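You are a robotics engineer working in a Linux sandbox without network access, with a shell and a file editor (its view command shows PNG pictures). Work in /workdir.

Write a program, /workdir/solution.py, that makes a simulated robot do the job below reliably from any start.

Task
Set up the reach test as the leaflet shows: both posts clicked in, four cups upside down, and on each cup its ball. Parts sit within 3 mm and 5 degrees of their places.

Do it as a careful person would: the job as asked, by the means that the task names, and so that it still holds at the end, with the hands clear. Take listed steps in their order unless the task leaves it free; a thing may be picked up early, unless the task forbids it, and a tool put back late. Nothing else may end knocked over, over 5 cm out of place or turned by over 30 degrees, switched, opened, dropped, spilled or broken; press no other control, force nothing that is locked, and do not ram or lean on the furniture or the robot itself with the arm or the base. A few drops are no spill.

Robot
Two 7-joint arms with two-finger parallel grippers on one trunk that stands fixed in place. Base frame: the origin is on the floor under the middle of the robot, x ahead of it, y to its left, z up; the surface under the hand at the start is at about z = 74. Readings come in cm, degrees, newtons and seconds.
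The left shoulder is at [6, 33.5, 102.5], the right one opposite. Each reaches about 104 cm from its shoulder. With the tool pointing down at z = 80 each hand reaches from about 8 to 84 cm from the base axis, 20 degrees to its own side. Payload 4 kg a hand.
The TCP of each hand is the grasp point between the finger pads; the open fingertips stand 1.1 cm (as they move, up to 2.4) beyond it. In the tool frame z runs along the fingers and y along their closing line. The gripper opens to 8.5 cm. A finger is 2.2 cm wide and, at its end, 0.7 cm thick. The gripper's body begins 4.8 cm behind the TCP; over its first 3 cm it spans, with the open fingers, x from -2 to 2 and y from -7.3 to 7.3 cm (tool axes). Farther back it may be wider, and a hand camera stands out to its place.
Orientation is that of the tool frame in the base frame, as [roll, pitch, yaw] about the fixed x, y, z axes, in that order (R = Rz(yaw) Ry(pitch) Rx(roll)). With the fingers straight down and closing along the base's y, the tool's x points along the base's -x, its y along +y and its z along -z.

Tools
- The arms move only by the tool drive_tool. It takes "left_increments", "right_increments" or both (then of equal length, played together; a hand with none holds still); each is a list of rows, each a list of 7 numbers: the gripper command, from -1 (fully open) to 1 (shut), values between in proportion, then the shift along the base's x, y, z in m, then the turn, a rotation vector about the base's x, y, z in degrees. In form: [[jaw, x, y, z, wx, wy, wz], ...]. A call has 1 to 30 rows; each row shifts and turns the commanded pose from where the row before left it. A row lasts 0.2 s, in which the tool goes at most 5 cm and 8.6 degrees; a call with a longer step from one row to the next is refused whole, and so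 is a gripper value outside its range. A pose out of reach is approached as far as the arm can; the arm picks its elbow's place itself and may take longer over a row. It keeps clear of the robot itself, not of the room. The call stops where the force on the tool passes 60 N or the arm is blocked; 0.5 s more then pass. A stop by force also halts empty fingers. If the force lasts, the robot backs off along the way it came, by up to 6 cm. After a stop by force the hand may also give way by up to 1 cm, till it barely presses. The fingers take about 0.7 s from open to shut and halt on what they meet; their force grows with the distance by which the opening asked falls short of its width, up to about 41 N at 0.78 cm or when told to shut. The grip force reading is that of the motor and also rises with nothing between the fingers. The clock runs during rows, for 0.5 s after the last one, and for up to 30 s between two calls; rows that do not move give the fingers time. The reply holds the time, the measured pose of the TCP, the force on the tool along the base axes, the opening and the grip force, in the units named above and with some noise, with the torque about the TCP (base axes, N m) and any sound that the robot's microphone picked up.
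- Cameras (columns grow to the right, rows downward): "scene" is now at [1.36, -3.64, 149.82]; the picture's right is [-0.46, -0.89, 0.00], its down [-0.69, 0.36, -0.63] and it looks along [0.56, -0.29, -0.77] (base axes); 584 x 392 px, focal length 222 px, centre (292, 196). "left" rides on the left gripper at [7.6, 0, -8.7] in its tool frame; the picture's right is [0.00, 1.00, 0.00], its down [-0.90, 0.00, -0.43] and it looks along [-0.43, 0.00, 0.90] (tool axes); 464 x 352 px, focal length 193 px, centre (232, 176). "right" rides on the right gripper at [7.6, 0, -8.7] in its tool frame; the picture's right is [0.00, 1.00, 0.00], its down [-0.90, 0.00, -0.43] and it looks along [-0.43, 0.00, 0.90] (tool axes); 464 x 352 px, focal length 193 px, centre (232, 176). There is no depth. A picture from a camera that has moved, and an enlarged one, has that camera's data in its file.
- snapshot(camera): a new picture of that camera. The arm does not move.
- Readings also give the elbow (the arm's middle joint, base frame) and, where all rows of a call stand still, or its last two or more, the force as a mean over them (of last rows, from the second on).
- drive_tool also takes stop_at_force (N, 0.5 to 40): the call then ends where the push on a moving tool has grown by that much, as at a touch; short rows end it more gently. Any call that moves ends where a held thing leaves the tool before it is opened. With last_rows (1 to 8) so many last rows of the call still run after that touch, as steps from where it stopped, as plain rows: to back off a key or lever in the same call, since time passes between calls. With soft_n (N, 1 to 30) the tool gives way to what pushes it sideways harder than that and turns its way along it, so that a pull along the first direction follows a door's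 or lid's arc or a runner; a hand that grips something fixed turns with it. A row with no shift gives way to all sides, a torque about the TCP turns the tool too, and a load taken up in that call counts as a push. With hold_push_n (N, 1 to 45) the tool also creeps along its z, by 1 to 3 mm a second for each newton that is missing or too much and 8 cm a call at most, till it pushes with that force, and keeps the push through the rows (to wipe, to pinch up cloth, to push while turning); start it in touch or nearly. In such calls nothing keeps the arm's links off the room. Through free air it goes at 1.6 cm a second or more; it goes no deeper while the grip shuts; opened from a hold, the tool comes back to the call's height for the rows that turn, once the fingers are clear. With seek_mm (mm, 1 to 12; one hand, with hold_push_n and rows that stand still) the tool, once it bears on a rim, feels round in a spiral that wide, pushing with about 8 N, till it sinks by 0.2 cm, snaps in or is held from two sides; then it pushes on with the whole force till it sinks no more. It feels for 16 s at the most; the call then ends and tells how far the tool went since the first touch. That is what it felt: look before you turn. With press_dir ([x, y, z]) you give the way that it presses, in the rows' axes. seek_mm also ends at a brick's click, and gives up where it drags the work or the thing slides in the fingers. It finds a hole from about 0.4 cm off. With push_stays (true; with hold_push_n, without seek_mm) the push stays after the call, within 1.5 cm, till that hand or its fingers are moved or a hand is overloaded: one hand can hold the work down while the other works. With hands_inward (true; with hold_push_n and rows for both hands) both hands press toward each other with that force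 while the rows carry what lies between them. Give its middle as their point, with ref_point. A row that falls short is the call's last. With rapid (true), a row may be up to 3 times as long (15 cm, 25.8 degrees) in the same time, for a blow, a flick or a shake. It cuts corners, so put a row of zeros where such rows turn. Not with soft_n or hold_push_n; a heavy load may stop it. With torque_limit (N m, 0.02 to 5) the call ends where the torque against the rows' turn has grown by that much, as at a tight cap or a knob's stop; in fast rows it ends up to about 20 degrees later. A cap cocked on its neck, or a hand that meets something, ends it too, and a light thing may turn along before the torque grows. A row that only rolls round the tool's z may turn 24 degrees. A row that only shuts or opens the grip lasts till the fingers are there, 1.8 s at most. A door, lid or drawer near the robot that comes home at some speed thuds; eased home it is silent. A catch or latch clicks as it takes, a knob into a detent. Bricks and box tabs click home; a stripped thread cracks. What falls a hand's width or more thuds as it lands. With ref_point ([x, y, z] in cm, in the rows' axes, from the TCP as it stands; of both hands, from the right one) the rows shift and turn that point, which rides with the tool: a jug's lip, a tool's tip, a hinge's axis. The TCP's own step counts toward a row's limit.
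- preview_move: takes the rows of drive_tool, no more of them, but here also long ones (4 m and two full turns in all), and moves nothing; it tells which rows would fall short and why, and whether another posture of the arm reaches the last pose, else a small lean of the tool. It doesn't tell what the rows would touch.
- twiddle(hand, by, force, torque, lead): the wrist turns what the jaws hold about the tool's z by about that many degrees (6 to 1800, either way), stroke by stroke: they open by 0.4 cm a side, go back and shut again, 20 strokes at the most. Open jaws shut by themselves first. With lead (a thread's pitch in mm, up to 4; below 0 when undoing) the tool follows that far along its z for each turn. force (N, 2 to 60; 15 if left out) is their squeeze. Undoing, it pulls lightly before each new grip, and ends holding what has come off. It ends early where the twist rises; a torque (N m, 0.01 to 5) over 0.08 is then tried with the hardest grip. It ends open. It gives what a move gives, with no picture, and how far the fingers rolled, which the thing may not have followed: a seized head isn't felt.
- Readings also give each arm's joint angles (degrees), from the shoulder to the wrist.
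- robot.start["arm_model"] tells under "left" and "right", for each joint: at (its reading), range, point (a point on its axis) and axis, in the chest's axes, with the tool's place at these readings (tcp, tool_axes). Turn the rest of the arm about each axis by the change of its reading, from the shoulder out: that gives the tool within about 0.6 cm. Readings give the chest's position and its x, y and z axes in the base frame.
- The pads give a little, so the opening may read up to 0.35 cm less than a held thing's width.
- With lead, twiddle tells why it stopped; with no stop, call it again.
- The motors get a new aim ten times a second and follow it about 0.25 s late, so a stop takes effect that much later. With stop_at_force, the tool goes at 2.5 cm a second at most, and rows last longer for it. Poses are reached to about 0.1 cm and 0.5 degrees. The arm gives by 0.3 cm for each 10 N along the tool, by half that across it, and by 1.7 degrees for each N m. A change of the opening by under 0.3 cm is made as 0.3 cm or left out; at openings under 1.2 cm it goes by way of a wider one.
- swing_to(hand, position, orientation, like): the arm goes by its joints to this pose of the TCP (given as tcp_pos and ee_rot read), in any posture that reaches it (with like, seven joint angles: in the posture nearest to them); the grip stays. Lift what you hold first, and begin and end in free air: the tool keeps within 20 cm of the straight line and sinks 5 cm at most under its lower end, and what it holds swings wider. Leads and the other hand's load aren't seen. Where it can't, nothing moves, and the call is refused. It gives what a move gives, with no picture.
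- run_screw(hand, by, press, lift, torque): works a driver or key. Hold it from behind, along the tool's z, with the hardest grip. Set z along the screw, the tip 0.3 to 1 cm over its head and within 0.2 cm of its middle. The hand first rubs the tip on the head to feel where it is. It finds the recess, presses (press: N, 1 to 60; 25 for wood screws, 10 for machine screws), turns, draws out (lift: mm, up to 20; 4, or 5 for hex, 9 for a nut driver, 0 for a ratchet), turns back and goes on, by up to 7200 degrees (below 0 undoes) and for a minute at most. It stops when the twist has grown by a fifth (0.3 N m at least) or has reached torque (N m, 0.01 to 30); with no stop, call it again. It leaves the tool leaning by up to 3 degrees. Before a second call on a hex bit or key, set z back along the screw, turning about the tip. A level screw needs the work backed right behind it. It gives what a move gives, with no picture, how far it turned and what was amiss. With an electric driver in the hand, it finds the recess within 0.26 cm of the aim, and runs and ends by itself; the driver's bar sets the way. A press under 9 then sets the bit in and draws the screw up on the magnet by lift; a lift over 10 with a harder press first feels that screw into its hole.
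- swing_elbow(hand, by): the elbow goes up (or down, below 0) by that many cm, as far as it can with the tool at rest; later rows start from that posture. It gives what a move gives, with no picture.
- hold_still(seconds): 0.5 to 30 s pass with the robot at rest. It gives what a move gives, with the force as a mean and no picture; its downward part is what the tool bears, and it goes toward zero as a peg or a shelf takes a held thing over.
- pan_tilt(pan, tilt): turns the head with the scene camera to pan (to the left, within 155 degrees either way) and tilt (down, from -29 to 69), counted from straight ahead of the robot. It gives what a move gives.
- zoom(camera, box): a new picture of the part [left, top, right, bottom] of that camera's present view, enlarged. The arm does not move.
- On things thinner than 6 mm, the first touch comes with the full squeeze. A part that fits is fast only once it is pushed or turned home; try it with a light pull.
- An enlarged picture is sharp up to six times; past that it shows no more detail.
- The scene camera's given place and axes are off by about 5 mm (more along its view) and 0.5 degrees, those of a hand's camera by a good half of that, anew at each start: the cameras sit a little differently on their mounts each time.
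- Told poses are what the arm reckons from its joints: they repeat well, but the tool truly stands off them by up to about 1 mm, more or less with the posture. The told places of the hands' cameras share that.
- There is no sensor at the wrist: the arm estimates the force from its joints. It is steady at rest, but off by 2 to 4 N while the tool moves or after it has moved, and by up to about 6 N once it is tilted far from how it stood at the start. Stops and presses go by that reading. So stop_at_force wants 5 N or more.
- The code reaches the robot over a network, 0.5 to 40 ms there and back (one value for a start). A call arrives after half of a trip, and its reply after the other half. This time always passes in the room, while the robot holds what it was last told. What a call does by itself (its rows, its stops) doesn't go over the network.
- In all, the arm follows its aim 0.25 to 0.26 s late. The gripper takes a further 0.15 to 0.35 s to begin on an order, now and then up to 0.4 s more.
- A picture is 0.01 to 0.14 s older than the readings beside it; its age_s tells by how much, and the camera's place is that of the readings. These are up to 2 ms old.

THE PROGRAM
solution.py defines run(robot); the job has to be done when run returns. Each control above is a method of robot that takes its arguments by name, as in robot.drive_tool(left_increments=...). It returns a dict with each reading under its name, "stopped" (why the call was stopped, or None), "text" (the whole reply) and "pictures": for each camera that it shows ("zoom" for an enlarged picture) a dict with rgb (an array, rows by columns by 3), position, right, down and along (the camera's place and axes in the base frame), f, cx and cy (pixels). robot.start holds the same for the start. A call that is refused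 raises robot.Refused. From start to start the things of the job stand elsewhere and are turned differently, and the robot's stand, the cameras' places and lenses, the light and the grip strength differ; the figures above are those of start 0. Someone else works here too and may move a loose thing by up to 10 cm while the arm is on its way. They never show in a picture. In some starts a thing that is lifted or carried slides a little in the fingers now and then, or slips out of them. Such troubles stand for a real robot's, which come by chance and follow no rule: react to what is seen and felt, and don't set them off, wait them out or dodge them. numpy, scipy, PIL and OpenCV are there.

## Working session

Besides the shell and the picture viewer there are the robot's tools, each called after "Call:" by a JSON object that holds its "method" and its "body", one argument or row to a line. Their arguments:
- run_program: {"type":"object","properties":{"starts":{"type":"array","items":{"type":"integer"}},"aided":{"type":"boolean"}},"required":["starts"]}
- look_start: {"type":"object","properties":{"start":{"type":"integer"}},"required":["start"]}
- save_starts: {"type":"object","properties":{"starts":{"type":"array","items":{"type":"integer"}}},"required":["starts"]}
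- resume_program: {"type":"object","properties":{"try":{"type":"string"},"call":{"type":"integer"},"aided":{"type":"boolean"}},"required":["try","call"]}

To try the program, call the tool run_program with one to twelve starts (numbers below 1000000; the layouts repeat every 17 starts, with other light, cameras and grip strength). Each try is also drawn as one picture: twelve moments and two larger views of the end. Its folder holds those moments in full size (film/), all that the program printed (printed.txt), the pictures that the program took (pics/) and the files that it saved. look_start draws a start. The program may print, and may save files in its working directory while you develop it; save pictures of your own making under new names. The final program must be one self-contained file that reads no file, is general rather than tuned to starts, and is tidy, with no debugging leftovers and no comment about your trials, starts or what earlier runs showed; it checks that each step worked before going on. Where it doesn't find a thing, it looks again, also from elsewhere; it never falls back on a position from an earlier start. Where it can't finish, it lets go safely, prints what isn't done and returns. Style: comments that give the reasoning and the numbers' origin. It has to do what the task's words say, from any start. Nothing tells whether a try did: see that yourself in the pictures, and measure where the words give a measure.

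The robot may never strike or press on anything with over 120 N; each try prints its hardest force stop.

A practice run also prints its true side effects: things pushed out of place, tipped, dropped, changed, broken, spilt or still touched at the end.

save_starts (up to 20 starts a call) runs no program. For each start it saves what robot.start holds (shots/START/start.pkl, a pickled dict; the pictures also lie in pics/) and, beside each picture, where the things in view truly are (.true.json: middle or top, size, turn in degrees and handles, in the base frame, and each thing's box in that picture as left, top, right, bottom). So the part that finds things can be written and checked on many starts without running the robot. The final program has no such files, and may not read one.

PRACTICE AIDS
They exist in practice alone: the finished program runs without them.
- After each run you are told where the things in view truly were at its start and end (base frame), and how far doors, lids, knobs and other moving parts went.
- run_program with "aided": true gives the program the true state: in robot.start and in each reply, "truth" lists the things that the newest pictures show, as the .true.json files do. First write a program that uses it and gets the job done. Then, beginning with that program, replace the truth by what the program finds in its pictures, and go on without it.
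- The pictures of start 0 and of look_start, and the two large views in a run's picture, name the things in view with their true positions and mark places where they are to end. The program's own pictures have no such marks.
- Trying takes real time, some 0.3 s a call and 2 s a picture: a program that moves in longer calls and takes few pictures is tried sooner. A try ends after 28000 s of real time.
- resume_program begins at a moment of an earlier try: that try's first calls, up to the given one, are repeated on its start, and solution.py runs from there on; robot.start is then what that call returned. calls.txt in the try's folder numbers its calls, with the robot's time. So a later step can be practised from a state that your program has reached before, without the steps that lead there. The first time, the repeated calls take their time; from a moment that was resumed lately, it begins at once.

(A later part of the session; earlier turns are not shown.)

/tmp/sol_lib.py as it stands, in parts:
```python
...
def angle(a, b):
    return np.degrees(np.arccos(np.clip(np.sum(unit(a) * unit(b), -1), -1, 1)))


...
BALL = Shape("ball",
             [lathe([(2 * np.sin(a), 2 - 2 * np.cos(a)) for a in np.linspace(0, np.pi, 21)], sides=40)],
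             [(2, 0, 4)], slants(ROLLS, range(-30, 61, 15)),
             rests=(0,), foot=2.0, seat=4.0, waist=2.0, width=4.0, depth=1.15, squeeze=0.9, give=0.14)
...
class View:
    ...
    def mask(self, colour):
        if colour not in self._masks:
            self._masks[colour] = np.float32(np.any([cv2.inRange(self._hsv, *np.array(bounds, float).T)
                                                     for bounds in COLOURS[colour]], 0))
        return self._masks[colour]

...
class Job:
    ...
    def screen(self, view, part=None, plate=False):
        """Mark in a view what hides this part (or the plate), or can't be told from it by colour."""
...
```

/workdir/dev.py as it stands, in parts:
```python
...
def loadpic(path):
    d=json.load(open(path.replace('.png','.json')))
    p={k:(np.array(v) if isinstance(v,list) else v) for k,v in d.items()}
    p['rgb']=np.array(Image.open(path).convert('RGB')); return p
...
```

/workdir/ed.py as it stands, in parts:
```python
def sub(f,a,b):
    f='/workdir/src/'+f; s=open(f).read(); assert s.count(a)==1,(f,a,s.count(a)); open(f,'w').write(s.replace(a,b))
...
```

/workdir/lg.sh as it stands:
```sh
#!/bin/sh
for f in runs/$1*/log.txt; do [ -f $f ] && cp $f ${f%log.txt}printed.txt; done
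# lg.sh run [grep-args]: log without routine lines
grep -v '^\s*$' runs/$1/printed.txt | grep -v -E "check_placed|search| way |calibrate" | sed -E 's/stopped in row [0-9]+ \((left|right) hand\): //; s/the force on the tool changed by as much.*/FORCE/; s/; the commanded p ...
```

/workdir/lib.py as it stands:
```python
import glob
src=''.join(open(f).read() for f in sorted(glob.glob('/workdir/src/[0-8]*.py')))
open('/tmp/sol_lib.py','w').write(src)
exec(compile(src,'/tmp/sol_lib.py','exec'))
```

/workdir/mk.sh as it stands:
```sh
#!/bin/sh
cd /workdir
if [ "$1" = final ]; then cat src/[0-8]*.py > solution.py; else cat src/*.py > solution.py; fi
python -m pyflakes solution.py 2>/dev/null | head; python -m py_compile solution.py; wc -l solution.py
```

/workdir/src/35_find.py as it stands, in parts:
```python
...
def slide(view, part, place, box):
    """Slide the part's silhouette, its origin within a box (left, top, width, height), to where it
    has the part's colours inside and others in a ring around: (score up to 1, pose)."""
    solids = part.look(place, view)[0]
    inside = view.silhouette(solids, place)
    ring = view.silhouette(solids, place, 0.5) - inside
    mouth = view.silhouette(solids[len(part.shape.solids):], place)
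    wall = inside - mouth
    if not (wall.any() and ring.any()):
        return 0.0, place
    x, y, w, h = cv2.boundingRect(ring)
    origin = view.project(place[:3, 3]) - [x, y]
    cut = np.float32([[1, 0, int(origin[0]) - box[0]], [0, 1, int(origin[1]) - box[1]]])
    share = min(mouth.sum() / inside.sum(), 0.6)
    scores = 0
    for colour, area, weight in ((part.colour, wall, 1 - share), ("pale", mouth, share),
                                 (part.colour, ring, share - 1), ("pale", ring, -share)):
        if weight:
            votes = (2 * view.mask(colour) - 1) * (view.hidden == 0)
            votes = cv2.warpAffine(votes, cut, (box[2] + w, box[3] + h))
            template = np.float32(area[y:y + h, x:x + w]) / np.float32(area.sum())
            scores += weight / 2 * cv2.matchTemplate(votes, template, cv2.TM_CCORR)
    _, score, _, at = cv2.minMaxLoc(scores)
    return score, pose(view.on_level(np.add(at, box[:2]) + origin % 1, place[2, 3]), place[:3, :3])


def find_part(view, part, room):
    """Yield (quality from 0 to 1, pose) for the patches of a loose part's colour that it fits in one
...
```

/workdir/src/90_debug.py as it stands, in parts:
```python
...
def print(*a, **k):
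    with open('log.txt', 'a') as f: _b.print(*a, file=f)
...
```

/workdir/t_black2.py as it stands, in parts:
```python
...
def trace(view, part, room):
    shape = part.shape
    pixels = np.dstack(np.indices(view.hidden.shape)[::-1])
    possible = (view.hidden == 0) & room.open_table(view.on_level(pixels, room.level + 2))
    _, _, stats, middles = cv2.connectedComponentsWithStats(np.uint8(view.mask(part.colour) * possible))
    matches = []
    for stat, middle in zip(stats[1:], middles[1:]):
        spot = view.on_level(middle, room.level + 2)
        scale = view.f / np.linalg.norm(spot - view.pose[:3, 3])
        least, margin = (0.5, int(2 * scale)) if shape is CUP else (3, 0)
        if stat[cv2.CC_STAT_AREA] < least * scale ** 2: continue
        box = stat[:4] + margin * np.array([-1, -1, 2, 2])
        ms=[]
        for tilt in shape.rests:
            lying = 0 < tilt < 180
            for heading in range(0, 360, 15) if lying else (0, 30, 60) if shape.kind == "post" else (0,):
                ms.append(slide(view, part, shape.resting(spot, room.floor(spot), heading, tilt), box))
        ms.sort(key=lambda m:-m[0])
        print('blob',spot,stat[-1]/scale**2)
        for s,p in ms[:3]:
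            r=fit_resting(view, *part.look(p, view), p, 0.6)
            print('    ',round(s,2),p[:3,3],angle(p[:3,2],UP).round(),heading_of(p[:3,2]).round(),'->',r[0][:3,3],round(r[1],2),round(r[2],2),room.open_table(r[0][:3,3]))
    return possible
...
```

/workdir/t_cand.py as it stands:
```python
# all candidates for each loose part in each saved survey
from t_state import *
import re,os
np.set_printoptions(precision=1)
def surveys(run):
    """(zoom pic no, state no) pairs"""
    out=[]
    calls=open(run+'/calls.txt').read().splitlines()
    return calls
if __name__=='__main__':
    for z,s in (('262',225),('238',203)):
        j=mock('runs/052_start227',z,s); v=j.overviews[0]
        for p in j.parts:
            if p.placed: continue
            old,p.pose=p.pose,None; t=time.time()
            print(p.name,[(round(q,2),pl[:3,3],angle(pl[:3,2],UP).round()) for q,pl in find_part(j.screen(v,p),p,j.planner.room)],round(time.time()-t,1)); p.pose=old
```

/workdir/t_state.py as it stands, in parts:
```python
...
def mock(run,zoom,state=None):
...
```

```bash
cd /workdir && sed -i 's/for s,p in ms\[:3\]/for s,p in ms[:8] if ms[0][0]>0.3 else []/' t_black2.py && python t_black2.py | grep -v "^\[(" | cut -c1-120
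```

```text
blob [ 68.79 -29.98  76.03] 0.94464130372443
     0.3 [ 70.4  -29.05  75.82] 102.0 15.0 -> [ 70.35 -29.3   75.82] 0.33 0.88 True
     0.28 [ 70.59 -30.5   75.82] 102.0 -15.0 -> [ 70.36 -30.71  75.82] 0.3 0.87 True
     0.28 [ 70.75 -29.67  75.82] 102.0 0.0 -> [ 70.49 -29.49  75.81] 0.19 0.88 True
     0.27 [ 70.19 -31.27  75.82] 102.0 -30.0 -> [ 70.35 -30.93  75.82] 0.2 0.87 True
     0.27 [ 66.44 -28.95  75.33] 180.0 0.0 -> [ 66.59 -29.15  75.34] 0.4 0.81 True
     0.27 [ 68.64 -33.07  75.82] 102.0 -60.0 -> [ 68.71 -33.23  75.83] 0.4 1.0 True
     0.26 [ 69.67 -31.46  75.82] 102.0 -45.0 -> [ 69.29 -30.84  75.8 ] 0.35 0.79 True
     0.25 [ 66.05 -27.47  75.82] 102.0 30.0 -> [ 66.38 -27.52  75.83] 0.5 0.69 True
blob [ 65.86 -11.59  76.03] 12.505227011016332
     0.59 [ 65.55 -12.02  75.82] 102.0 -90.0 -> [ 65.79 -11.69  75.83] 0.81 0.65 True
     0.58 [ 65.38 -11.83  75.82] 102.0 -105.0 -> [ 65.66 -11.71  75.83] 0.82 0.65 True
     0.52 [ 64.86 -12.22  75.82] 102.0 -120.0 -> [ 65.31 -11.91  75.83] 0.75 0.64 True
     0.52 [ 64.48 -11.99  75.82] 102.0 -150.0 -> [ 64.26 -12.02  75.81] 0.29 0.65 True
     0.52 [ 65.73 -12.22  75.82] 102.0 -75.0 -> [ 65.87 -11.69  75.82] 0.82 0.62 True
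     0.52 [ 64.55 -11.68  75.82] 102.0 -165.0 -> [ 64.5  -11.62  75.82] 0.22 0.69 True
     0.51 [ 64.69 -12.03  75.82] 102.0 -135.0 -> [ 64.7  -12.12  75.82] 0.29 0.68 True
     0.51 [ 65.71 -11.24  77.23] 0.0 0.0 -> [ 65.9  -11.15  77.23] 0.4 0.6 True
blob [ 63.31 -26.01  76.03] 2.2809445068429643
     0.37 [ 64.27 -25.6   75.82] 102.0 -165.0 -> [ 64.84 -25.63  75.84] 1.0 0.08 True
     0.36 [ 64.45 -25.82  75.82] 102.0 -150.0 -> [ 64.9  -25.79  75.84] 1.0 0.04 True
     0.35 [ 64.09 -25.39  75.82] 102.0 180.0 -> [ 64.3  -25.75  75.83] 0.14 0.28 True
     0.34 [ 65.29 -23.86  75.82] 102.0 90.0 -> [ 65.21 -24.05  75.82] 1.0 0.08 True
     0.34 [ 64.63 -26.04  75.82] 102.0 -135.0 -> [ 64.96 -26.06  75.83] 1.0 0.04 True
     0.34 [ 65.34 -24.72  75.82] 102.0 75.0 -> [ 65.53 -24.68  75.83] 0.62 0.32 True
     0.32 [ 64.13 -25.23  75.82] 102.0 165.0 -> [ 64.3  -25.26  75.83] 0.17 0.24 True
     0.32 [ 66.23 -25.81  77.23] 0.0 0.0 -> [ 66.37 -25.8   77.23] 0.8 0.21 True
blob [ 61.99 -30.06  76.03] 0.84309164580632
blob [ 59.38 -21.54  76.03] 5.259478280689804
     0.4 [ 58.73 -18.69  77.02] 102.0 105.0 -> [ 58.9  -18.28  77.02] 0.62 0.31 True
     0.4 [ 58.93 -18.73  77.02] 102.0 90.0 -> [ 59.06 -18.25  77.02] 0.67 0.35 True
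     0.39 [ 57.95 -20.55  77.02] 102.0 -30.0 -> [ 57.92 -20.62  77.02] 0.44 0.71 True
     0.37 [ 57.22 -20.21  77.02] 102.0 -15.0 -> [ 56.44 -19.71  77.  ] 0.38 0.78 True
     0.36 [ 58.16 -18.55  77.02] 102.0 120.0 -> [ 58.25 -17.93  77.02] 0.62 0.44 True
     0.35 [ 58.15 -20.6   77.02] 102.0 -135.0 -> [ 58.53 -20.24  77.03] 0.88 0.42 True
     0.34 [ 58.72 -20.74  77.02] 102.0 -105.0 -> [ 58.97 -20.23  77.02] 0.67 0.36 True
     0.34 [ 58.31 -20.8   77.02] 102.0 -120.0 -> [ 58.58 -20.41  77.03] 0.6 0.36 True
blob [ 56.75 -39.41  76.03] 0.6852676210283084
     0.4 [ 58.75 -40.    75.82] 102.0 -135.0 -> [ 58.75 -40.    75.82] 0.0 0.08 True
     0.4 [ 58.35 -39.85  75.82] 102.0 -150.0 -> [ 58.45 -39.92  75.83] 1.0 0.04 True
     0.4 [ 59.59 -37.95  75.82] 102.0 75.0 -> [ 59.59 -37.95  75.82] 0.0 0.08 True
     0.39 [ 57.52 -38.7   75.82] 102.0 165.0 -> [ 57.52 -38.7   75.82] 0.0 0.27 True
     0.39 [ 57.99 -39.54  75.82] 102.0 -165.0 -> [ 57.99 -39.54  75.82] 0.0 0.23 True
     0.38 [ 57.62 -39.24  75.82] 102.0 180.0 -> [ 57.62 -39.24  75.82] 0.0 0.27 True
     0.38 [ 58.65 -40.47  75.82] 102.0 -120.0 -> [ 58.81 -40.28  75.82] 1.0 0.11 True
     0.38 [ 59.99 -38.1   75.82] 102.0 60.0 -> [ 59.97 -38.2   75.82] 0.67 0.11 True
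blob [ 58.71 -11.07  76.03] 5.256332842869776
     0.48 [ 63.12 -11.41  77.02] 102.0 -165.0 -> [ 63.01 -11.45  77.02] 0.28 0.69 True
     0.47 [ 63.09 -11.57  77.02] 102.0 -150.0 -> [ 63.03 -11.83  77.02] 0.29 0.65 True
     0.45 [ 63.12 -11.41  77.02] 102.0 180.0 -> [ 62.69 -10.94  77.  ] 0.41 0.62 True
     0.44 [63.46 -9.73 77.02] 102.0 105.0 -> [63.6  -9.88 77.03] 0.47 0.58 True
     0.44 [ 62.56 -10.05  77.02] 102.0 150.0 -> [62.61 -9.97 77.02] 0.86 0.54 True
     0.43 [ 63.06 -11.72  77.02] 102.0 -135.0 -> [ 63.21 -12.11  77.03] 0.38 0.65 True
     0.43 [ 62.81 -10.88  77.02] 102.0 165.0 -> [ 62.45 -10.32  77.  ] 0.6 0.54 True
     0.42 [63.23 -9.85 77.02] 102.0 120.0 -> [63.06 -9.96 77.02] 0.53 0.58 True
blob [ 55.15 -30.    76.03] 0.8010953682540156
     0.32 [ 56.34 -29.08  75.33] 180.0 0.0 -> [ 56.24 -29.28  75.33] 0.39 1.0 True
     0.29 [ 52.08 -31.55  75.82] 102.0 -60.0 -> [ 52.13 -31.63  75.82] 0.29 1.0 True
     0.28 [ 57.7  -31.46  75.82] 102.0 -75.0 -> [ 58.2  -31.44  75.83] 0.26 1.0 True
     0.27 [ 52.33 -31.31  75.82] 102.0 -45.0 -> [ 52.23 -31.54  75.82] 0.43 1.0 True
     0.26 [ 57.25 -31.65  75.82] 102.0 -90.0 -> [ 57.32 -31.65  75.82] 0.41 1.0 True
     0.25 [ 52.72 -31.28  75.82] 102.0 -30.0 -> [ 53.15 -30.87  75.83] 0.48 1.0 True
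     0.23 [ 54.   -30.75  75.82] 102.0 -15.0 -> [ 53.65 -30.81  75.82] 0.59 1.0 True
     0.23 [ 54.15 -29.04  75.82] 102.0 15.0 -> [ 53.41 -29.42  75.81] 0.81 1.0 True
blob [ 48.15 -30.07  76.03] 1.188820818033203
     0.35 [ 49.62 -29.16  75.33] 180.0 0.0 -> [ 49.61 -29.35  75.33] 0.48 1.0 True
     0.27 [ 47.18 -31.28  75.82] 102.0 -90.0 -> [ 47.59 -31.47  75.83] 0.45 1.0 True
     0.27 [ 50.81 -31.59  75.82] 102.0 -75.0 -> [ 51.04 -31.68  75.83] 0.45 1.0 True
     0.27 [ 46.67 -31.1   75.82] 102.0 -105.0 -> [ 47.52 -31.21  75.84] 0.38 1.0 True
     0.23 [ 49.55 -31.32  75.82] 102.0 -30.0 -> [ 49.87 -30.88  75.82] 0.48 1.0 True
     0.23 [ 48.93 -33.45  75.82] 102.0 -60.0 -> [ 49.27 -33.57  75.83] 0.4 1.0 True
     0.23 [ 49.15 -31.49  75.82] 102.0 -45.0 -> [ 49.6  -30.96  75.82] 0.44 1.0 True
     0.23 [ 49.67 -30.74  75.82] 102.0 -15.0 -> [ 49.92 -30.82  75.83] 0.5 1.0 True
blob [ 47.98 -10.66  76.03] 9.268757144831897
     0.39 [ 43.36 -12.96  77.23] 0.0 0.0 -> [ 43.36 -12.96  77.23] 0.0 0.07 True
     0.38 [ 49.34 -19.6   75.33] 180.0 0.0 -> [ 49.97 -19.11  75.34] 0.17 1.0 True
     0.37 [ 44.62 -12.28  75.82] 102.0 15.0 -> [ 44.41 -12.68  75.82] 1.0 0.13 True
     0.36 [ 44.44 -13.96  75.82] 102.0 -30.0 -> [ 44.52 -14.31  75.83] 0.5 0.27 True
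     0.36 [ 44.82 -12.9   75.82] 102.0 0.0 -> [ 44.53 -13.12  75.82] 1.0 0.19 True
     0.36 [ 44.2  -11.9   75.82] 102.0 30.0 -> [ 44.06 -12.18  75.82] 1.0 0.17 True
     0.36 [ 44.71 -13.45  75.82] 102.0 -15.0 -> [ 44.62 -13.55  75.82] 0.73 0.37 True
     0.35 [ 44.04 -14.3   75.82] 102.0 -45.0 -> [ 44.21 -15.02  75.83] 0.42 0.39 True
blob [ 45.16 -29.89  76.03] 1.453308776791305
     0.34 [ 46.55 -29.14  75.33] 180.0 0.0 -> [ 47.03 -29.25  75.34] 0.29 1.0 True
     0.27 [ 47.35 -31.41  75.82] 102.0 -90.0 -> [ 47.6  -31.47  75.83] 0.45 1.0 True
     0.26 [ 46.67 -31.18  75.82] 102.0 -105.0 -> [ 47.52 -31.2   75.84] 0.37 1.0 True
     0.24 [ 47.66 -31.67  75.82] 102.0 -75.0 -> [ 47.66 -31.74  75.82] 0.45 1.0 True
     0.22 [ 46.17 -31.    75.82] 102.0 -120.0 -> [ 46.81 -31.06  75.84] 0.21 1.0 True
     0.21 [ 47.83 -31.73  75.82] 102.0 -60.0 -> [ 48.07 -31.77  75.83] 0.33 1.0 True
     0.17 [ 45.54 -30.63  75.82] 102.0 -135.0 -> [ 45.59 -31.02  75.83] 0.23 1.0 True
     0.15 [ 47.86 -31.59  75.82] 102.0 -45.0 -> [ 47.61 -31.36  75.81] 0.38 1.0 True
blob [ 17.26 -40.85  76.03] 16.798606474679755
     0.45 [ 16.94 -40.68  75.82] 102.0 60.0 -> [ 16.22 -40.87  75.82] 0.69 0.42 True
     0.43 [ 16.25 -40.57  75.82] 102.0 75.0 -> [ 16.2  -40.65  75.83] 0.71 0.45 True
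     0.43 [ 17.52 -40.73  75.82] 102.0 45.0 -> [ 17.63 -40.87  75.83] 0.15 0.54 True
     0.41 [ 16.44 -41.94  77.23] 0.0 0.0 -> [ 16.   -42.13  77.23] 0.47 0.43 True
     0.39 [ 16.87 -42.72  75.82] 102.0 -30.0 -> [ 16.21 -42.97  75.82] 0.38 0.32 True
     0.39 [ 17.33 -40.5   75.82] 102.0 30.0 -> [ 17.61 -40.48  75.82] 0.3 0.5 True
     0.38 [ 16.38 -40.51  75.82] 102.0 90.0 -> [ 16.2  -40.63  75.82] 0.76 0.45 True
     0.38 [ 17.26 -40.85  75.82] 102.0 15.0 -> [ 17.01 -41.21  75.83] 0.25 0.4 True
blob [ 68.75 -29.99  76.03] 1.0015580698689266
blob [ 65.65 -12.21  76.03] 7.749757476442288
     0.39 [ 65.3  -11.82  75.82] 102.0 -105.0 -> [ 65.65 -11.7   75.83] 1.0 0.38 True
     0.39 [ 65.47 -12.01  75.82] 102.0 -90.0 -> [ 65.78 -11.69  75.83] 1.0 0.38 True
     0.36 [ 64.85 -11.9   75.82] 102.0 -150.0 -> [ 64.55 -11.95  75.81] 0.43 0.54 True
     0.36 [ 60.39 -11.23  75.82] 102.0 45.0 -> [ 60.49 -11.3   75.83] 0.39 0.67 True
     0.35 [ 64.78 -10.11  75.82] 102.0 105.0 -> [ 64.66 -10.18  75.82] 0.5 0.48 True
     0.35 [ 64.67 -11.7   75.82] 102.0 -165.0 -> [ 64.51 -11.52  75.81] 0.38 0.5 True
     0.34 [ 64.99 -12.25  75.82] 102.0 -120.0 -> [ 65.26 -11.79  75.83] 0.91 0.44 True
     0.34 [ 65.03 -12.09  75.82] 102.0 -135.0 -> [ 64.63 -12.29  75.81] 0.46 0.52 True
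blob [ 63.3  -26.02  76.03] 2.3070523451354514
     0.37 [ 64.26 -25.62  75.82] 102.0 -165.0 -> [ 64.84 -25.62  75.84] 1.0 0.08 True
     0.37 [ 64.44 -25.83  75.82] 102.0 -150.0 -> [ 64.86 -25.66  75.83] 1.0 0.08 True
     0.35 [ 64.05 -25.56  75.82] 102.0 180.0 -> [ 64.79 -25.64  75.85] 1.0 0.12 True
     0.34 [ 65.28 -23.88  75.82] 102.0 90.0 -> [ 65.2  -24.05  75.82] 1.0 0.08 True
     0.34 [ 64.62 -26.05  75.82] 102.0 -135.0 -> [ 64.93 -26.09  75.83] 1.0 0.04 True
     0.33 [ 65.33 -24.73  75.82] 102.0 75.0 -> [ 65.54 -25.08  75.83] 0.25 0.44 True
     0.32 [ 64.12 -25.24  75.82] 102.0 165.0 -> [ 64.29 -25.27  75.83] 0.17 0.24 True
     0.31 [ 66.22 -25.83  77.23] 0.0 0.0 -> [ 66.41 -25.85  77.23] 1.0 0.21 True
blob [ 62.02 -30.05  76.03] 0.8170115478411037
blob [ 59.39 -21.56  76.03] 5.260839712051186
     0.4 [ 58.75 -18.71  77.02] 102.0 105.0 -> [ 58.82 -18.37  77.02] 0.62 0.31 True
     0.39 [ 57.97 -20.57  77.02] 102.0 -30.0 -> [ 58.2  -20.68  77.03] 0.39 0.68 True
     0.38 [ 58.94 -18.75  77.02] 102.0 90.0 -> [ 59.11 -18.25  77.02] 0.78 0.35 True
     0.36 [ 57.97 -20.57  77.02] 102.0 -15.0 -> [ 58.06 -20.46  77.02] 0.26 0.7 True
     0.36 [ 58.17 -18.57  77.02] 102.0 120.0 -> [ 58.25 -18.51  77.02] 0.75 0.3 True
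     0.35 [ 58.16 -20.62  77.02] 102.0 -135.0 -> [ 58.62 -20.2   77.03] 0.75 0.35 True
     0.35 [ 58.54 -20.71  77.02] 102.0 -105.0 -> [ 58.94 -20.28  77.03] 0.6 0.36 True
     0.34 [ 58.13 -20.77  77.02] 102.0 -120.0 -> [ 58.64 -20.41  77.03] 0.6 0.37 True
blob [ 56.75 -39.41  76.03] 0.68526762080294
     0.4 [ 58.75 -40.    75.82] 102.0 -135.0 -> [ 58.75 -40.    75.82] 0.0 0.08 True
     0.4 [ 58.35 -39.85  75.82] 102.0 -150.0 -> [ 58.56 -40.07  75.83] 1.0 0.12 True
     0.4 [ 59.59 -37.95  75.82] 102.0 75.0 -> [ 59.59 -37.95  75.82] 0.0 0.08 True
     0.39 [ 57.52 -38.7   75.82] 102.0 165.0 -> [ 57.52 -38.7   75.82] 0.0 0.27 True
     0.39 [ 57.99 -39.54  75.82] 102.0 -165.0 -> [ 57.99 -39.54  75.82] 0.0 0.23 True
     0.38 [ 57.62 -39.24  75.82] 102.0 180.0 -> [ 57.62 -39.24  75.82] 0.0 0.27 True
     0.38 [ 58.65 -40.47  75.82] 102.0 -120.0 -> [ 58.82 -40.31  75.82] 1.0 0.11 True
     0.38 [ 59.99 -38.1   75.82] 102.0 60.0 -> [ 59.94 -38.25  75.82] 0.67 0.11 True
blob [ 58.99 -11.3   76.03] 6.314610872128674
     0.4 [ 58.82 -10.18  77.02] 102.0 60.0 -> [ 58.88 -10.45  77.03] 0.32 0.66 True
     0.4 [58.47 -9.97 77.02] 102.0 75.0 -> [58.63 -9.83 77.03] 0.2 0.56 True
     0.4 [ 58.52 -11.67  77.02] 102.0 15.0 -> [ 58.11 -12.2   77.01] 0.23 0.79 True
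     0.38 [ 58.55 -11.52  77.02] 102.0 30.0 -> [ 57.95 -11.75  77.01] 0.26 0.82 True
     0.37 [ 58.46 -11.97  77.02] 102.0 0.0 -> [ 58.11 -12.27  77.01] 0.26 0.82 True
     0.37 [ 59.08 -10.85  77.02] 102.0 45.0 -> [ 59.32 -10.97  77.03] 0.32 0.68 True
     0.34 [57.65 -9.21 77.02] 102.0 135.0 -> [57.59 -9.38 77.02] 0.46 0.48 True
     0.34 [63.82 -9.66 77.02] 102.0 105.0 -> [63.7  -9.93 77.02] 0.58 0.46 True
blob [ 55.13 -29.92  76.03] 0.8005208394260902
     0.33 [ 56.32 -29.    75.33] 180.0 0.0 -> [ 56.21 -29.25  75.33] 0.36 1.0 True
     0.28 [ 52.07 -31.47  75.82] 102.0 -60.0 -> [ 51.83 -31.71  75.82] 0.32 1.0 True
     0.27 [ 57.67 -31.38  75.82] 102.0 -75.0 -> [ 58.12 -31.47  75.83] 0.26 1.0 True
     0.27 [ 52.46 -31.44  75.82] 102.0 -45.0 -> [ 52.46 -31.64  75.83] 0.43 1.0 True
     0.25 [ 52.52 -31.14  75.82] 102.0 -30.0 -> [ 53.09 -30.87  75.83] 0.52 1.0 True
     0.25 [ 57.19 -31.72  75.82] 102.0 -90.0 -> [ 57.3  -31.67  75.82] 0.37 1.0 True
     0.24 [ 53.98 -30.67  75.82] 102.0 -15.0 -> [ 53.63 -30.81  75.82] 0.59 1.0 True
     0.23 [ 54.13 -28.96  75.82] 102.0 15.0 -> [ 53.42 -29.42  75.81] 0.78 1.0 True
blob [ 48.13 -30.1   76.03] 1.2336935543048597
     0.35 [ 49.6  -29.19  75.33] 180.0 0.0 -> [ 49.61 -29.31  75.33] 0.36 1.0 True
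     0.28 [ 50.21 -31.74  75.82] 102.0 -90.0 -> [ 50.79 -31.72  75.84] 0.36 1.0 True
     0.27 [ 46.65 -31.13  75.82] 102.0 -105.0 -> [ 47.51 -31.25  75.84] 0.45 1.0 True
     0.27 [ 50.8  -31.62  75.82] 102.0 -75.0 -> [ 51.13 -31.71  75.83] 0.43 1.0 True
     0.24 [ 49.36 -31.29  75.82] 102.0 -30.0 -> [ 49.69 -30.88  75.82] 0.48 1.0 True
     0.23 [ 49.33 -31.44  75.82] 102.0 -45.0 -> [ 49.74 -30.94  75.82] 0.45 1.0 True
     0.23 [ 48.77 -33.27  75.82] 102.0 -60.0 -> [ 49.25 -33.5   75.84] 0.43 1.0 True
     0.22 [ 49.65 -30.77  75.82] 102.0 -15.0 -> [ 49.9  -30.82  75.83] 0.5 1.0 True
blob [ 47.98 -10.7   76.03] 9.372270316920465
     0.39 [ 43.36 -13.    77.23] 0.0 0.0 -> [ 43.36 -13.    77.23] 0.0 0.07 True
     0.37 [ 49.28 -19.02  75.33] 180.0 0.0 -> [ 48.62 -18.98  75.3 ] 0.32 1.0 True
     0.37 [ 44.62 -12.32  75.82] 102.0 15.0 -> [ 44.22 -12.56  75.82] 1.0 0.13 True
     0.36 [ 44.47 -13.86  75.82] 102.0 -30.0 -> [ 44.57 -14.17  75.83] 0.44 0.3 True
     0.36 [ 44.69 -12.76  75.82] 102.0 0.0 -> [ 44.45 -12.96  75.82] 1.0 0.19 True
     0.36 [ 44.23 -11.81  75.82] 102.0 30.0 -> [ 44.08 -12.2   75.82] 0.67 0.2 True
     0.36 [ 44.74 -13.35  75.82] 102.0 -15.0 -> [ 44.64 -13.51  75.82] 0.89 0.3 True
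     0.36 [ 44.04 -14.34  75.82] 102.0 -45.0 -> [ 44.18 -15.02  75.83] 0.45 0.35 True
blob [ 45.16 -29.92  76.03] 1.4318936069239563
     0.34 [ 46.53 -29.31  75.33] 180.0 0.0 -> [ 47.29 -29.3   75.34] 0.31 1.0 True
     0.27 [ 47.35 -31.44  75.82] 102.0 -90.0 -> [ 47.62 -31.56  75.83] 0.41 1.0 True
     0.27 [ 46.67 -31.2   75.82] 102.0 -105.0 -> [ 47.53 -31.32  75.84] 0.41 1.0 True
     0.24 [ 47.49 -31.64  75.82] 102.0 -75.0 -> [ 47.65 -31.62  75.82] 0.48 1.0 True
     0.22 [ 46.17 -31.03  75.82] 102.0 -120.0 -> [ 46.74 -31.01  75.84] 0.21 1.0 True
     0.2 [ 47.66 -31.7   75.82] 102.0 -60.0 -> [ 47.89 -31.75  75.83] 0.33 1.0 True
     0.17 [ 45.54 -30.66  75.82] 102.0 -135.0 -> [ 45.64 -30.96  75.83] 0.23 1.0 True
     0.15 [ 47.69 -31.55  75.82] 102.0 -45.0 -> [ 47.55 -31.23  75.81] 0.31 1.0 True
blob [ 17.26 -40.87  76.03] 16.95567813313622
     0.45 [ 17.06 -40.64  75.82] 102.0 60.0 -> [ 16.23 -40.83  75.82] 0.69 0.42 True
     0.44 [ 16.24 -40.59  75.82] 102.0 75.0 -> [ 16.21 -40.62  75.82] 0.71 0.45 True
     0.43 [ 17.54 -40.63  75.82] 102.0 45.0 -> [ 17.51 -40.51  75.82] 0.16 0.51 True
     0.42 [ 16.44 -41.96  77.23] 0.0 0.0 -> [ 16.01 -42.    77.22] 0.56 0.43 True
     0.4 [ 17.39 -40.81  75.82] 102.0 30.0 -> [ 17.5  -40.96  75.83] 0.21 0.5 True
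     0.38 [ 16.89 -42.63  75.82] 102.0 -30.0 -> [ 16.22 -42.71  75.82] 0.31 0.32 True
     0.38 [ 16.37 -40.53  75.82] 102.0 90.0 -> [ 16.2  -40.6   75.82] 0.65 0.45 True
     0.38 [ 17.26 -40.87  75.82] 102.0 15.0 -> [ 17.03 -41.29  75.83] 0.19 0.4 True
```

```bash
cd /workdir && python - <<'E'
from ed import *
f='35_find.py'
sub(f,'''            votes = (2 * view.mask(colour) - 1) * (view.hidden == 0)
''','''            # What is hidden abstains within the silhouette, and counts as background in the ring.
            votes = np.where(view.hidden, np.float32(-(area is ring)), 2 * view.mask(colour) - 1)
''')
E
sed -i 's/(round(q,2),pl\[:3,3\],angle(pl\[:3,2\],UP).round())/f"{q:.2f} {pl[:3,3]} {angle(pl[:3,2],UP):.0f}"/' t_cand.py; python t_cand.py | grep black
```

```text
black cup ['0.78 [ 65.7 -11.7  75.8] 102', '0.74 [ 62.6 -10.   77. ] 102'] 1.3
black cup ['0.80 [ 65.6 -11.7  75.8] 102', '0.67 [ 58.4 -10.8  77. ] 102'] 1.5
```

```bash
cd /workdir && cat > t_cand.py <<'E'
# first candidate for each loose part in saved surveys, against the pose that the run had
from t_state import *
import re,os
from multiprocessing import Pool
np.set_printoptions(precision=1)
def pairs(run):
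    zs=[]
    for f in sorted(glob.glob(run+'/pics/*_zoom.json'),key=lambda f:int(os.path.basename(f).split('_')[0])):
        d=loadpic(f[:-5]+'.png') if 0 else json.load(open(f))
        zs.append((os.path.basename(f).split('_')[0],d))
    return zs
def one(run):
    st=sorted(int(f.split('state')[1][:-4]) for f in glob.glob(run+'/state*.pkl'))
    zs=[]
    for f in sorted(glob.glob(run+'/pics/*_zoom.png'),key=lambda f:int(os.path.basename(f).split('_')[0])):
        p=loadpic(f)
        if p['position'][2]>140 and p['f']<650: zs.append((os.path.basename(f).split('_')[0],round(p['f'])))
    f0=max(set(z[1] for z in zs),key=[z[1] for z in zs].count)
    zs=zs[:1]+[z for z in zs[1:] if z[1]==f0]
    if len(zs)!=len(st): return f'{run} mismatch {len(zs)} {len(st)}'
    out=[]; n=0; qs=[]
    for (z,_),s in list(zip(zs,st))[1::3]:
        ref=pickle.load(open(f'{run}/state{s}.pkl','rb'))['parts']
        Job.search=lambda s,v:None
        j=mock(run,z,s); v=j.overviews[0]
        for p,(old,_) in zip(j.parts,ref):
            if p.placed: continue
            p.pose=None; c=next(find_part(j.screen(v,p),p,j.planner.room),None); p.pose=old; n+=1
            if c: qs.append(c[0])
            if (c is None)!=(old is None) or c and (np.linalg.norm((c[1]-old)[:3,3])>.7 or p.shape is not BALL and angle(c[1][:3,2],old[:3,2])>15):
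                out.append(f'   {z}/{s} {p.name} was {None if old is None else old[:3,3]} now {c and (round(float(c[0]),2),c[1][:3,3])}')
    return '\n'.join([f'{run} {n} unclear {sum(q<.85 for q in qs)} min {min(qs):.2f}']+out)
if __name__=='__main__':
    with Pool(os.cpu_count()) as P:
        for r in P.imap(one,sorted(sum((glob.glob('runs/'+a+'*') for a in sys.argv[1:]),[]))): print(r,flush=True)
E
nproc; time timeout 550 python t_cand.py 047 048 052
```

```text
2
runs/047_start206 22 unclear 0 min 0.91multiprocessing.pool.RemoteTraceback: 
"""
Traceback (most recent call last):
  File "/workdir/t_cand.py", line 18, in one
    f0=max(set(z[1] for z in zs),key=[z[1] for z in zs].count)
ValueError: max() iterable argument is empty
"""

The above exception was the direct cause of the following exception:

Traceback (most recent call last):
  File "/workdir/t_cand.py", line 35, in <module>
    for r in P.imap(one,sorted(sum((glob.glob('runs/'+a+'*') for a in sys.argv[1:]),[]))): print(r,flush=True)
             ~~~~~~^^^^^^^^^^^^^^^^^^^^^^^^^^^^^^^^^^^^^^^^^^^^^^^^^^^^^^^^^^^^^^^^^^^^^^
ValueError: max() iterable argument is empty

real	0m8.493s
user	0m15.344s
sys	0m0.429s
```

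```bash
cd /workdir && for d in runs/04[78]* runs/052*; do echo -n "$d:$(ls $d/pics | wc -l) "; done; sed -i "s/^    f0=max/    if not zs: return run+' no pics'\n    f0=max/" t_cand.py; time timeout 550 python t_cand.py 047 048 052
```

```text
runs/047_start206:158 runs/047_start207:166 runs/047_start208:172 runs/047_start209:180 runs/047_start210:172 runs/047_start211:160 runs/047_start212:198 runs/047_start213:164 runs/048_start214:168 runs/048_start215:202 runs/048_start216:192 runs/048_start217:178 runs/048_start218:170 runs/048_start219:164 runs/048_start220:190 runs/048_start221:180 runs/048_start222:188 runs/048_start223:162 runs/048_start224:266 runs/048_start225:166 runs/052_start226:236 runs/052_start227:182 runs/052_start228:222 runs/052_start229:178 runs/052_start230:200 runs/052_start231:178 runs/047_start206 22 unclear 0 min 0.91
runs/047_start207 no pics
runs/047_start208 25 unclear 2 min 0.84
runs/047_start209 26 unclear 2 min 0.82
   216/182 pink ball was [ 69.1 -22.8  76.1] now None
   279/241 pink ball was [ 69.1 -22.8  76.1] now None
runs/047_start210 25 unclear 1 min 0.84
runs/047_start211 22 unclear 0 min 0.86
runs/047_start212 no pics
runs/047_start213 25 unclear 0 min 0.87
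runs/048_start214 25 unclear 2 min 0.84
   273/238 white ball was [ 68.9 -19.3  76.1] now None
runs/048_start215 30 unclear 0 min 0.90
runs/048_start216 no pics
runs/048_start217 no pics
runs/048_start218 25 unclear 1 min 0.82
runs/048_start219 no pics
runs/048_start220 32 unclear 2 min 0.85
runs/048_start221 25 unclear 0 min 0.86
runs/048_start222 no pics
runs/048_start223 22 unclear 0 min 0.90
runs/048_start224 no pics
runs/048_start225 25 unclear 2 min 0.85
runs/052_start226 30 unclear 2 min 0.81
runs/052_start227 58 unclear 5 min 0.75
   276/238 black cup was [ 57.8 -11.4  77. ] now (0.81, array([ 65.7, -11.7,  75.8]))
   297/257 black cup was [ 57.6 -11.2  77. ] now (0.79, array([ 65.6, -11.7,  75.8]))
   339/295 black cup was [ 57.8 -11.5  77. ] now (0.76, array([ 65.8, -11.7,  75.8]))
   355/310 black cup was [ 57.6 -11.2  77. ] now (0.75, array([ 65.3, -11.9,  75.8]))
runs/052_start228 34 unclear 3 min 0.73
   358/315 pink ball was [ 59.  -18.4  89.6] now (0.75, array([ 72.3, -22. ,  76.2]))
runs/052_start229 no pics
runs/052_start230 30 unclear 1 min 0.82
   331/292 white ball was [52.9 -3.2 81.8] now (0.82, array([56.5, -3.3, 77.3]))
runs/052_start231 25 unclear 2 min 0.82
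   289/253 white ball was [ 69.  -19.3  76.1] now None
real	1m32.924s
user	2m58.372s
sys	0m2.106s
```

```bash
cd /workdir && mv inject.txt inject.off && echo "052_start227/state203.pkl" > resume.txt && ./mk.sh && sed -n 200,204p runs/052_start227/calls.txt
```

```text
1814 solution.py
200 370.1 s swing_to
201 375.8 s swing_to
202 375.8 s zoom
203 376.6 s zoom
204 407.3 s drive_tool
```

Call:
{"method": "resume_program", "body": {
  "try": "052_start227",
  "call": 203
}}

```text
start 227: the program ran to its end; ended at 837 s after 177 calls; force stops 0; side effects: none; picture: runs/053_start227/film.png
truly, at the start (base frame, cm): target cup middle [48.9, 6.3, 76.2], turned 89.0 degrees; target ball middle [46.0, -42.0, 76.0], turned -109.0 degrees; target cup middle [57.4, 13.0, 76.2], turned 103.0 degrees; target ball middle [66.0, -25.2, 76.0], turned 42.0 degrees; target cup middle [69.6, -4.1, 76.2], turned 88.0 degrees; target ball middle [59.7, -39.4, 76.0], turned 72.0 degrees; target cup middle [45.2, 16.6, 76.2], turned 74.0 degrees; target ball middle [43.0, -12.9, 76.0], turned 18.0 degrees; short post middle [70.5, -17.0, 76.6], turned 56.0 degrees; tall post middle [70.0, 8.1, 75.9], turned 135.0 degrees; gripper finger middle [49.1, 28.9, 75.8], turned -90.0 degrees; gripper finger middle [53.9, 28.9, 75.8], turned -90.0 degrees; finger stand middle [51.5, 29.5, 74.7], turned -90.0 degrees; gripper palm middle [68.5, 27.6, 76.3], turned -90.0 degrees; joint pin middle [49.0, 38.5, 74.8], turned -90.0 degrees; joint pin middle [49.0, 43.5, 74.8], turned -90.0 degrees
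truly, at the end (base frame, cm): target cup middle [48.9, 6.3, 76.2], turned 89.0 degrees; target ball middle [46.0, -42.0, 76.0], turned -109.0 degrees; target cup middle [57.9, 11.8, 76.2], turned 95.0 degrees; target ball middle [40.1, -2.0, 76.0], turned 86.0 degrees; target cup middle [69.6, -4.1, 76.2], turned 88.0 degrees; target ball middle [59.7, -39.4, 76.0], turned 72.0 degrees; target cup middle [38.3, 8.3, 76.0], turned -52.0 degrees; target ball middle [43.0, -12.9, 76.0], turned 18.0 degrees; short post middle [59.4, -8.4, 77.8], turned -180.0 degrees; tall post middle [59.4, -18.8, 79.5], turned 90.0 degrees; gripper finger middle [53.9, 28.9, 75.8], turned -90.0 degrees; gripper finger middle [49.1, 28.9, 75.8], turned -90.0 degrees; joint pin middle [49.0, 38.5, 74.8], turned -90.0 degrees; finger stand middle [51.5, 29.5, 74.7], turned -90.0 degrees; ball holder middle [59.0, -30.5, 74.5], turned -90.0 degrees; joint pin middle [49.0, 43.5, 74.8], turned -90.0 degrees
```

```bash
cd /workdir && ./lg.sh 053_start227 | grep -v "fit#" | head -70; sed -n 195,206p runs/053_start227/calls.txt
```

```text
[208 377s] choose black cup at [ 65.78 -11.74 75.83] tilt 102 seated=True cost inf (6.0)
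[208 377s] best_shove cost 12.4 right [64.99 -6.44 78.08] roll -165 lean -0 push [ 2.07 -7.73 0. ] (1.3)
[209 389s] grip 0.00 -> 0.0 F 23.6 (0.0)
[221 414s] choose black cup at [ 65.36 -16.93 75.9 ] tilt 97 seated=True cost inf (6.0)
[221 414s] best_shove cost 16.3 right [ 64.68 -11.6 78.08] roll -165 lean -0 push [ 1.04 -3.86 0. ] (1.1)
[222 424s] grip 0.00 -> 0.0 F 23.8 (0.0)
[234 448s] choose black cup at [ 66.39 -17.88 75.83] tilt 102 seated=True cost inf (6.0)
[234 448s] choose blue ball at [ 65.95 -25.17 76.02] tilt 0 seated=False cost 9.8 right [ 65.95 -25.46 77.12] roll 90 lean 15 sw 15 (6.7)
[234 448s] choose blue ball at [ 65.95 -25.17 76.02] tilt 0 seated=False cost 9.8 right [ 65.95 -25.46 77.12] roll 90 lean 15 sw 15 (6.2)
[242 487s] grip 3.10 -> 3.44 F 9.8 (0.0)
[243 489s] grip 2.79 -> 3.28 F 20.0 (0.0)
[247 495s] carry aside to [40. -2. 76.03] tilt 30 [40.44 -2.46 82.95] roll 135 lean 30 (0.5)
[250 498s] drive_tool right z 77.08 F [-0.5, 1.4, 1.0] stopped: None []
[256 511s] choose black cup at [ 66.39 -17.88 75.83] tilt 102 seated=True cost inf (6.1)
[256 511s] best_shove cost 14.6 right [ 64.65 -13.12 78.08] roll -165 lean -0 push [ 1.55 -5.8 0. ] (1.4)
[257 521s] grip 0.00 -> 0.0 F 24.0 (0.0)
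[270 545s] choose black cup at [ 67.56 -20.37 75.8 ] tilt 102 seated=False cost 18.8 right [ 67.73 -20.57 77.03] roll 131 lean 12 sw 0 (5.8)
[278 570s] grip 3.53 -> 3.84 F 11.6 (0.0)
[283 583s] carry aside to [37.83 8.1 75.82] tilt 102 [37.6 8.2 83.08] roll -30 lean 12 (1.0)
[287 588s] drive_tool right z 77.0 F [-1.8, 0.5, 3.0] stopped: None []
[293 594s] choose black cup at [38.67 6.36 75.84] tilt 102 seated=True cost 13.9 right [38.42 5.56 76.77] roll -108 lean -42 sw -45 (0.1)
Black cup: no clear way.
[296 597s] choose black cup at [38.67 6.36 75.84] tilt 102 seated=True cost 14.7 right [38.42 5.56 76.77] roll -108 lean -42 sw -45 (0.1)
Black cup: no clear way.
[299 600s] choose black cup at [38.67 6.36 75.84] tilt 102 seated=True cost 16.0 left [38.42 5.56 76.77] roll -108 lean -42 sw 15 (0.1)
[307 619s] choose black cup at [38.2 8.41 76.05] tilt 103 seated=False cost 17.7 left [38.83 8.06 77.78] roll 151 lean 17 sw 15 (4.4)
[317 642s] grip 3.69 -> 4.0 F 12.6 (0.0)
[320 647s] carry aside to [37.83 7.9 75.82] tilt 102 [38.4 8.26 83.51] roll -150 lean 16 (0.1)
[323 650s] drive_tool left z 77.58 F [0.2, 0.9, 2.6] stopped: None []
[331 663s] choose black cup at [ 58.37 -10.54 77.02] tilt 102 seated=True cost inf (5.9)
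[331 663s] best_shove cost inf (0.9)
[331 663s] choose yellow cup at [59.2 -8.44 82.78] tilt 2 seated=False cost 8.1 left [59.17 -7.79 83.85] roll -88 lean 31 sw 0 (11.3)
[331 663s] choose yellow cup at [59.2 -8.44 82.78] tilt 2 seated=False cost 8.1 left [59.17 -7.79 83.85] roll -88 lean 31 sw 0 (11.7)
[341 716s] grip 3.58 -> 3.72 F 7.0 (0.0)
[342 717s] grip 3.27 -> 3.64 F 17.4 (0.0)
[344 721s] carry aside to [58. 12. 77.23] tilt 0 [58.19 12.7 84.26] roll -104 lean 29 (0.5)
[347 724s] drive_tool left z 78.41 F [0.5, 0.4, 0.1] stopped: None []
[354 738s] choose black cup at [ 58.37 -10.54 77.02] tilt 102 seated=False cost inf (5.3)
[354 738s] best_shove cost inf (1.0)
Yellow cup: there is no room to grasp it or to push it free.
[356 738s] choose black cup at [ 58.37 -10.54 77.02] tilt 102 seated=False cost inf (5.4)
[356 738s] best_shove cost inf (1.1)
Yellow cup: there is no room to grasp it or to push it free.
[358 738s] choose black cup at [ 58.37 -10.54 77.02] tilt 102 seated=False cost inf (5.4)
[358 738s] best_shove cost inf (1.0)
Yellow cup: there is no room to grasp it or to push it free.
[360 738s] choose black cup at [ 58.37 -10.54 77.02] tilt 102 seated=False cost inf (5.4)
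[360 738s] best_shove cost inf (1.1)
Yellow cup: there is no room to grasp it or to push it free.
[362 738s] choose black cup at [ 58.37 -10.54 77.02] tilt 102 seated=False cost inf (5.4)
[362 738s] best_shove cost inf (1.1)
Yellow cup: there is no room to grasp it or to push it free.
[364 738s] choose black cup at [ 58.37 -10.54 77.02] tilt 102 seated=False cost inf (5.4)
[364 738s] best_shove cost inf (1.1)
Yellow cup: there is no room to grasp it or to push it free.
[366 738s] choose black cup at [ 58.37 -10.54 77.02] tilt 102 seated=False cost inf (5.5)
[366 738s] best_shove cost inf (1.0)
Yellow cup: there is no room to grasp it or to push it free.
[368 738s] choose black cup at [ 58.37 -10.54 77.02] tilt 102 seated=False cost inf (5.3)
[368 738s] best_shove cost inf (1.0)
Yellow cup: there is no room to grasp it or to push it free.
[370 738s] choose black cup at [ 58.37 -10.54 77.02] tilt 102 seated=False cost inf (5.4)
[370 738s] best_shove cost inf (1.1)
Yellow cup: there is no room to grasp it or to push it free.
[372 738s] choose black cup at [ 58.37 -10.54 77.02] tilt 102 seated=False cost inf (5.4)
[372 738s] best_shove cost inf (1.1)
Yellow cup: there is no room to grasp it or to push it free.
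[374 738s] choose black cup at [ 58.37 -10.54 77.02] tilt 102 seated=False cost inf (5.5)
[374 738s] best_shove cost inf (1.1)
Yellow cup: there is no room to grasp it or to push it free.
195 357.2 s drive_tool
196 359.1 s drive_tool
197 360.4 s drive_tool
198 361.6 s drive_tool
199 364.4 s drive_tool
200 370.1 s swing_to
201 375.8 s swing_to
202 375.8 s zoom
203 376.6 s zoom
204 376.6 s snapshot
205 377.4 s snapshot
206 377.4 s zoom
```

View /workdir/runs/053_start227/film.png

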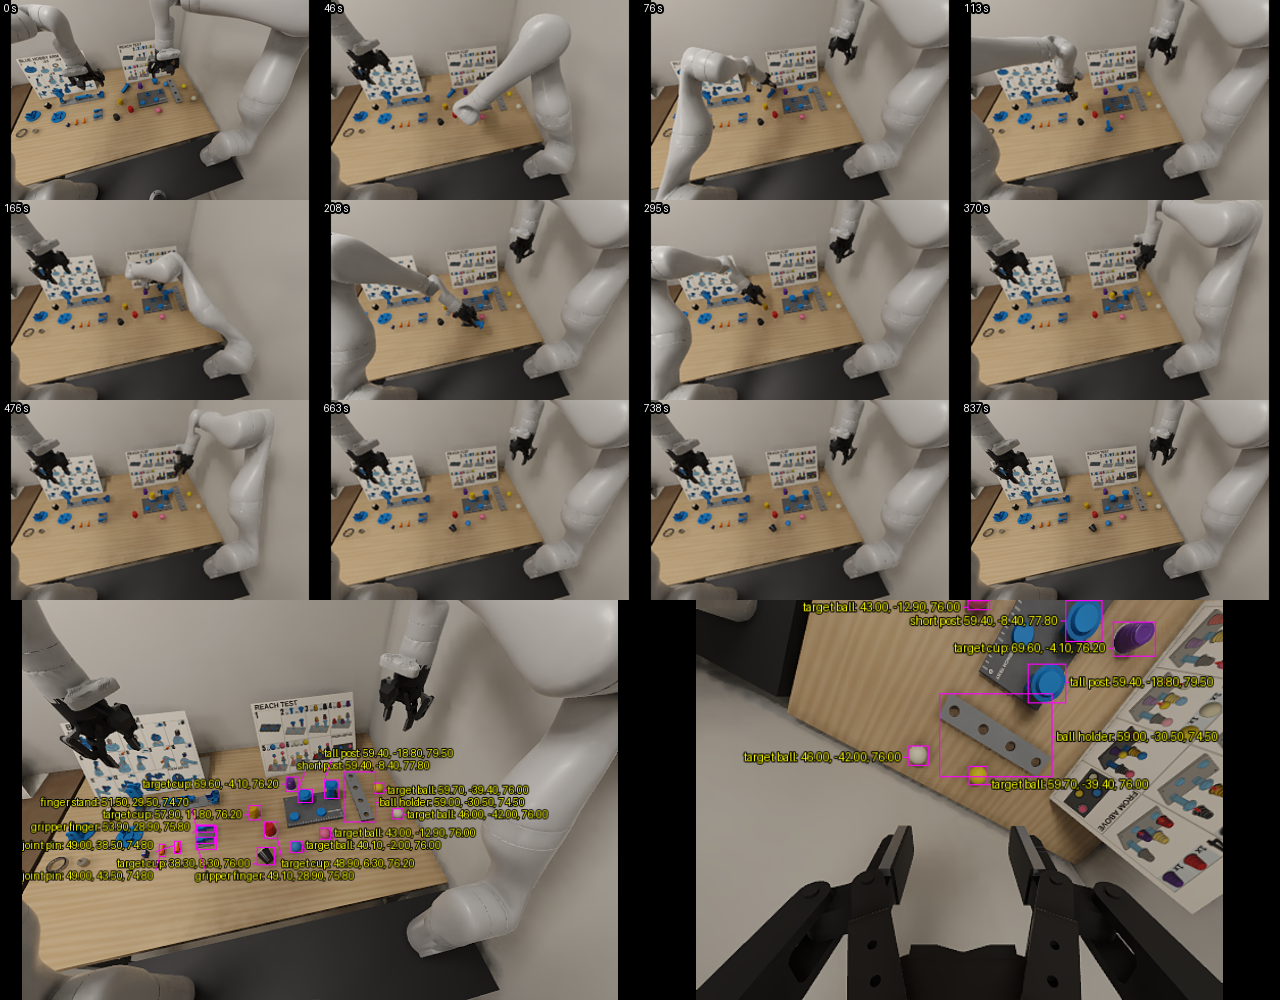

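```bash
cd /workdir && grep -E "^\[(2(8[3-9]|9[0-9])|3[0-3][0-9]) " runs/053_start227/log.txt | grep -E "fit#|missing" | cut -c1-140; cat pk.py
```

```text
[284 583s]   fit#19 measure_held black x=[ 0.54 -0.09 -0.33 -0.35 -7.38 -0.95  0.    0.    0.    0.  ] sup=1.00 vis=0.67
[292 594s]   fit#20 check_placed yellow x=[ 0.02  0.   -0.   -0.15 -0.03  0.02] sup=0.87 vis=1.00
[292 594s]   fit#21 check_placed blue x=[-0.02 -0.   -0.01  0.1   0.11 -0.45] sup=1.00 vis=0.69
[293 594s]   fit#22 sighting black x=[ 0.15  0.07  0.    0.13 -0.06  1.06] sup=0.61 vis=1.00
[296 597s]   fit#23 check_placed yellow x=[ 0.   -0.01 -0.   -0.24 -0.06 13.71] sup=0.94 vis=1.00
[296 597s]   fit#24 check_placed blue x=[ 0.01 -0.   -0.01  0.04  0.08 -0.15] sup=1.00 vis=0.67
[299 600s]   fit#25 check_placed yellow x=[-0.01  0.   -0.   -0.16  0.01 -2.42] sup=0.90 vis=1.00
[299 600s]   fit#26 check_placed blue x=[ 0.   -0.   -0.    0.02  0.04  0.09] sup=1.00 vis=0.68
[305 619s]   fit#27 follow black x=[-0.17  0.54 -0.05 -0.2   0.02  2.01] sup=0.54 vis=1.00
[305 619s]   fit#28 follow black x=[-0.03  0.72 -0.93  2.85 -0.17  2.1 ] sup=0.54 vis=1.00
[305 619s]   fit#29 follow black+pale x=[  0.18  -0.19   0.9  -10.31  -3.92  -1.68] sup=0.54 vis=1.00
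[305 619s]   fit#30 follow black x=[-0.18  0.51 -0.07 17.88 -5.84  2.38] sup=0.53 vis=1.00
[307 619s]   fit#31 sighting black+pale x=[-0.05 -0.04  0.27 -0.41 -0.7   0.62] sup=0.99 vis=1.00
[313 636s]   fit#32 follow black+pale x=[ 0.13 -0.33 -0.17  0.9   1.97 -0.32] sup=0.91 vis=1.00
[316 640s]   fit#33 pick black+pale x=[ 0.04 -0.08 -0.02  0.26  0.47 -0.05] sup=0.99 vis=0.91
[321 647s]   fit#34 measure_held black+pale x=[ 0.07  0.04  0.03 -0.06 -0.55  0.33 -0.11  0.    0.    0.  ] sup=0.93 vis=0.78
[329 663s]   fit#35 check_placed yellow x=[ 0.    0.01 -0.   -0.04  0.01 -4.48] sup=0.89 vis=1.00
[329 663s]   fit#36 check_placed blue x=[ 0.01 -0.   -0.    0.01  0.03  0.02] sup=1.00 vis=0.68
[330 663s]   fit#37 sighting black+pale x=[ 0.1   0.01 -0.02 -0.    0.08 -0.75] sup=0.56 vis=1.00
[331 663s]   fit#38 sighting black x=[ 0.02  0.2  -0.   -0.01 -0.    1.42] sup=0.65 vis=0.37
[337 710s]   fit#39 follow yellow x=[ 0.18  0.35  0.09 -0.74  0.62 -1.4 ] sup=1.00 vis=1.00
import sys,glob
from dev import *
# usage: pk.py ncols scale run:n,n,n ...
ims=[];labs=[]
for a in sys.argv[3:]:
    r,ns=a.split(':')
    for n in ns.split(','):
        f=glob.glob(f'runs/{r}/f{int(n):03d}_*.jpg')[0]; im=np.array(Image.open(f).convert('RGB')); s=float(sys.argv[2])*464/im.shape[1]
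        ims.append(cv2.resize(im,None,fx=s,fy=s,interpolation=cv2.INTER_AREA)); labs.append(r.split('start')[-1]+':'+os.path.basename(f)[1:-4])
sheet(ims,int(sys.argv[1]),labels=labs)
```

```bash
cd /workdir && python pk.py 3 0.9 053_start227:22,27,31,34,37,38
```

```text
(no output)
```

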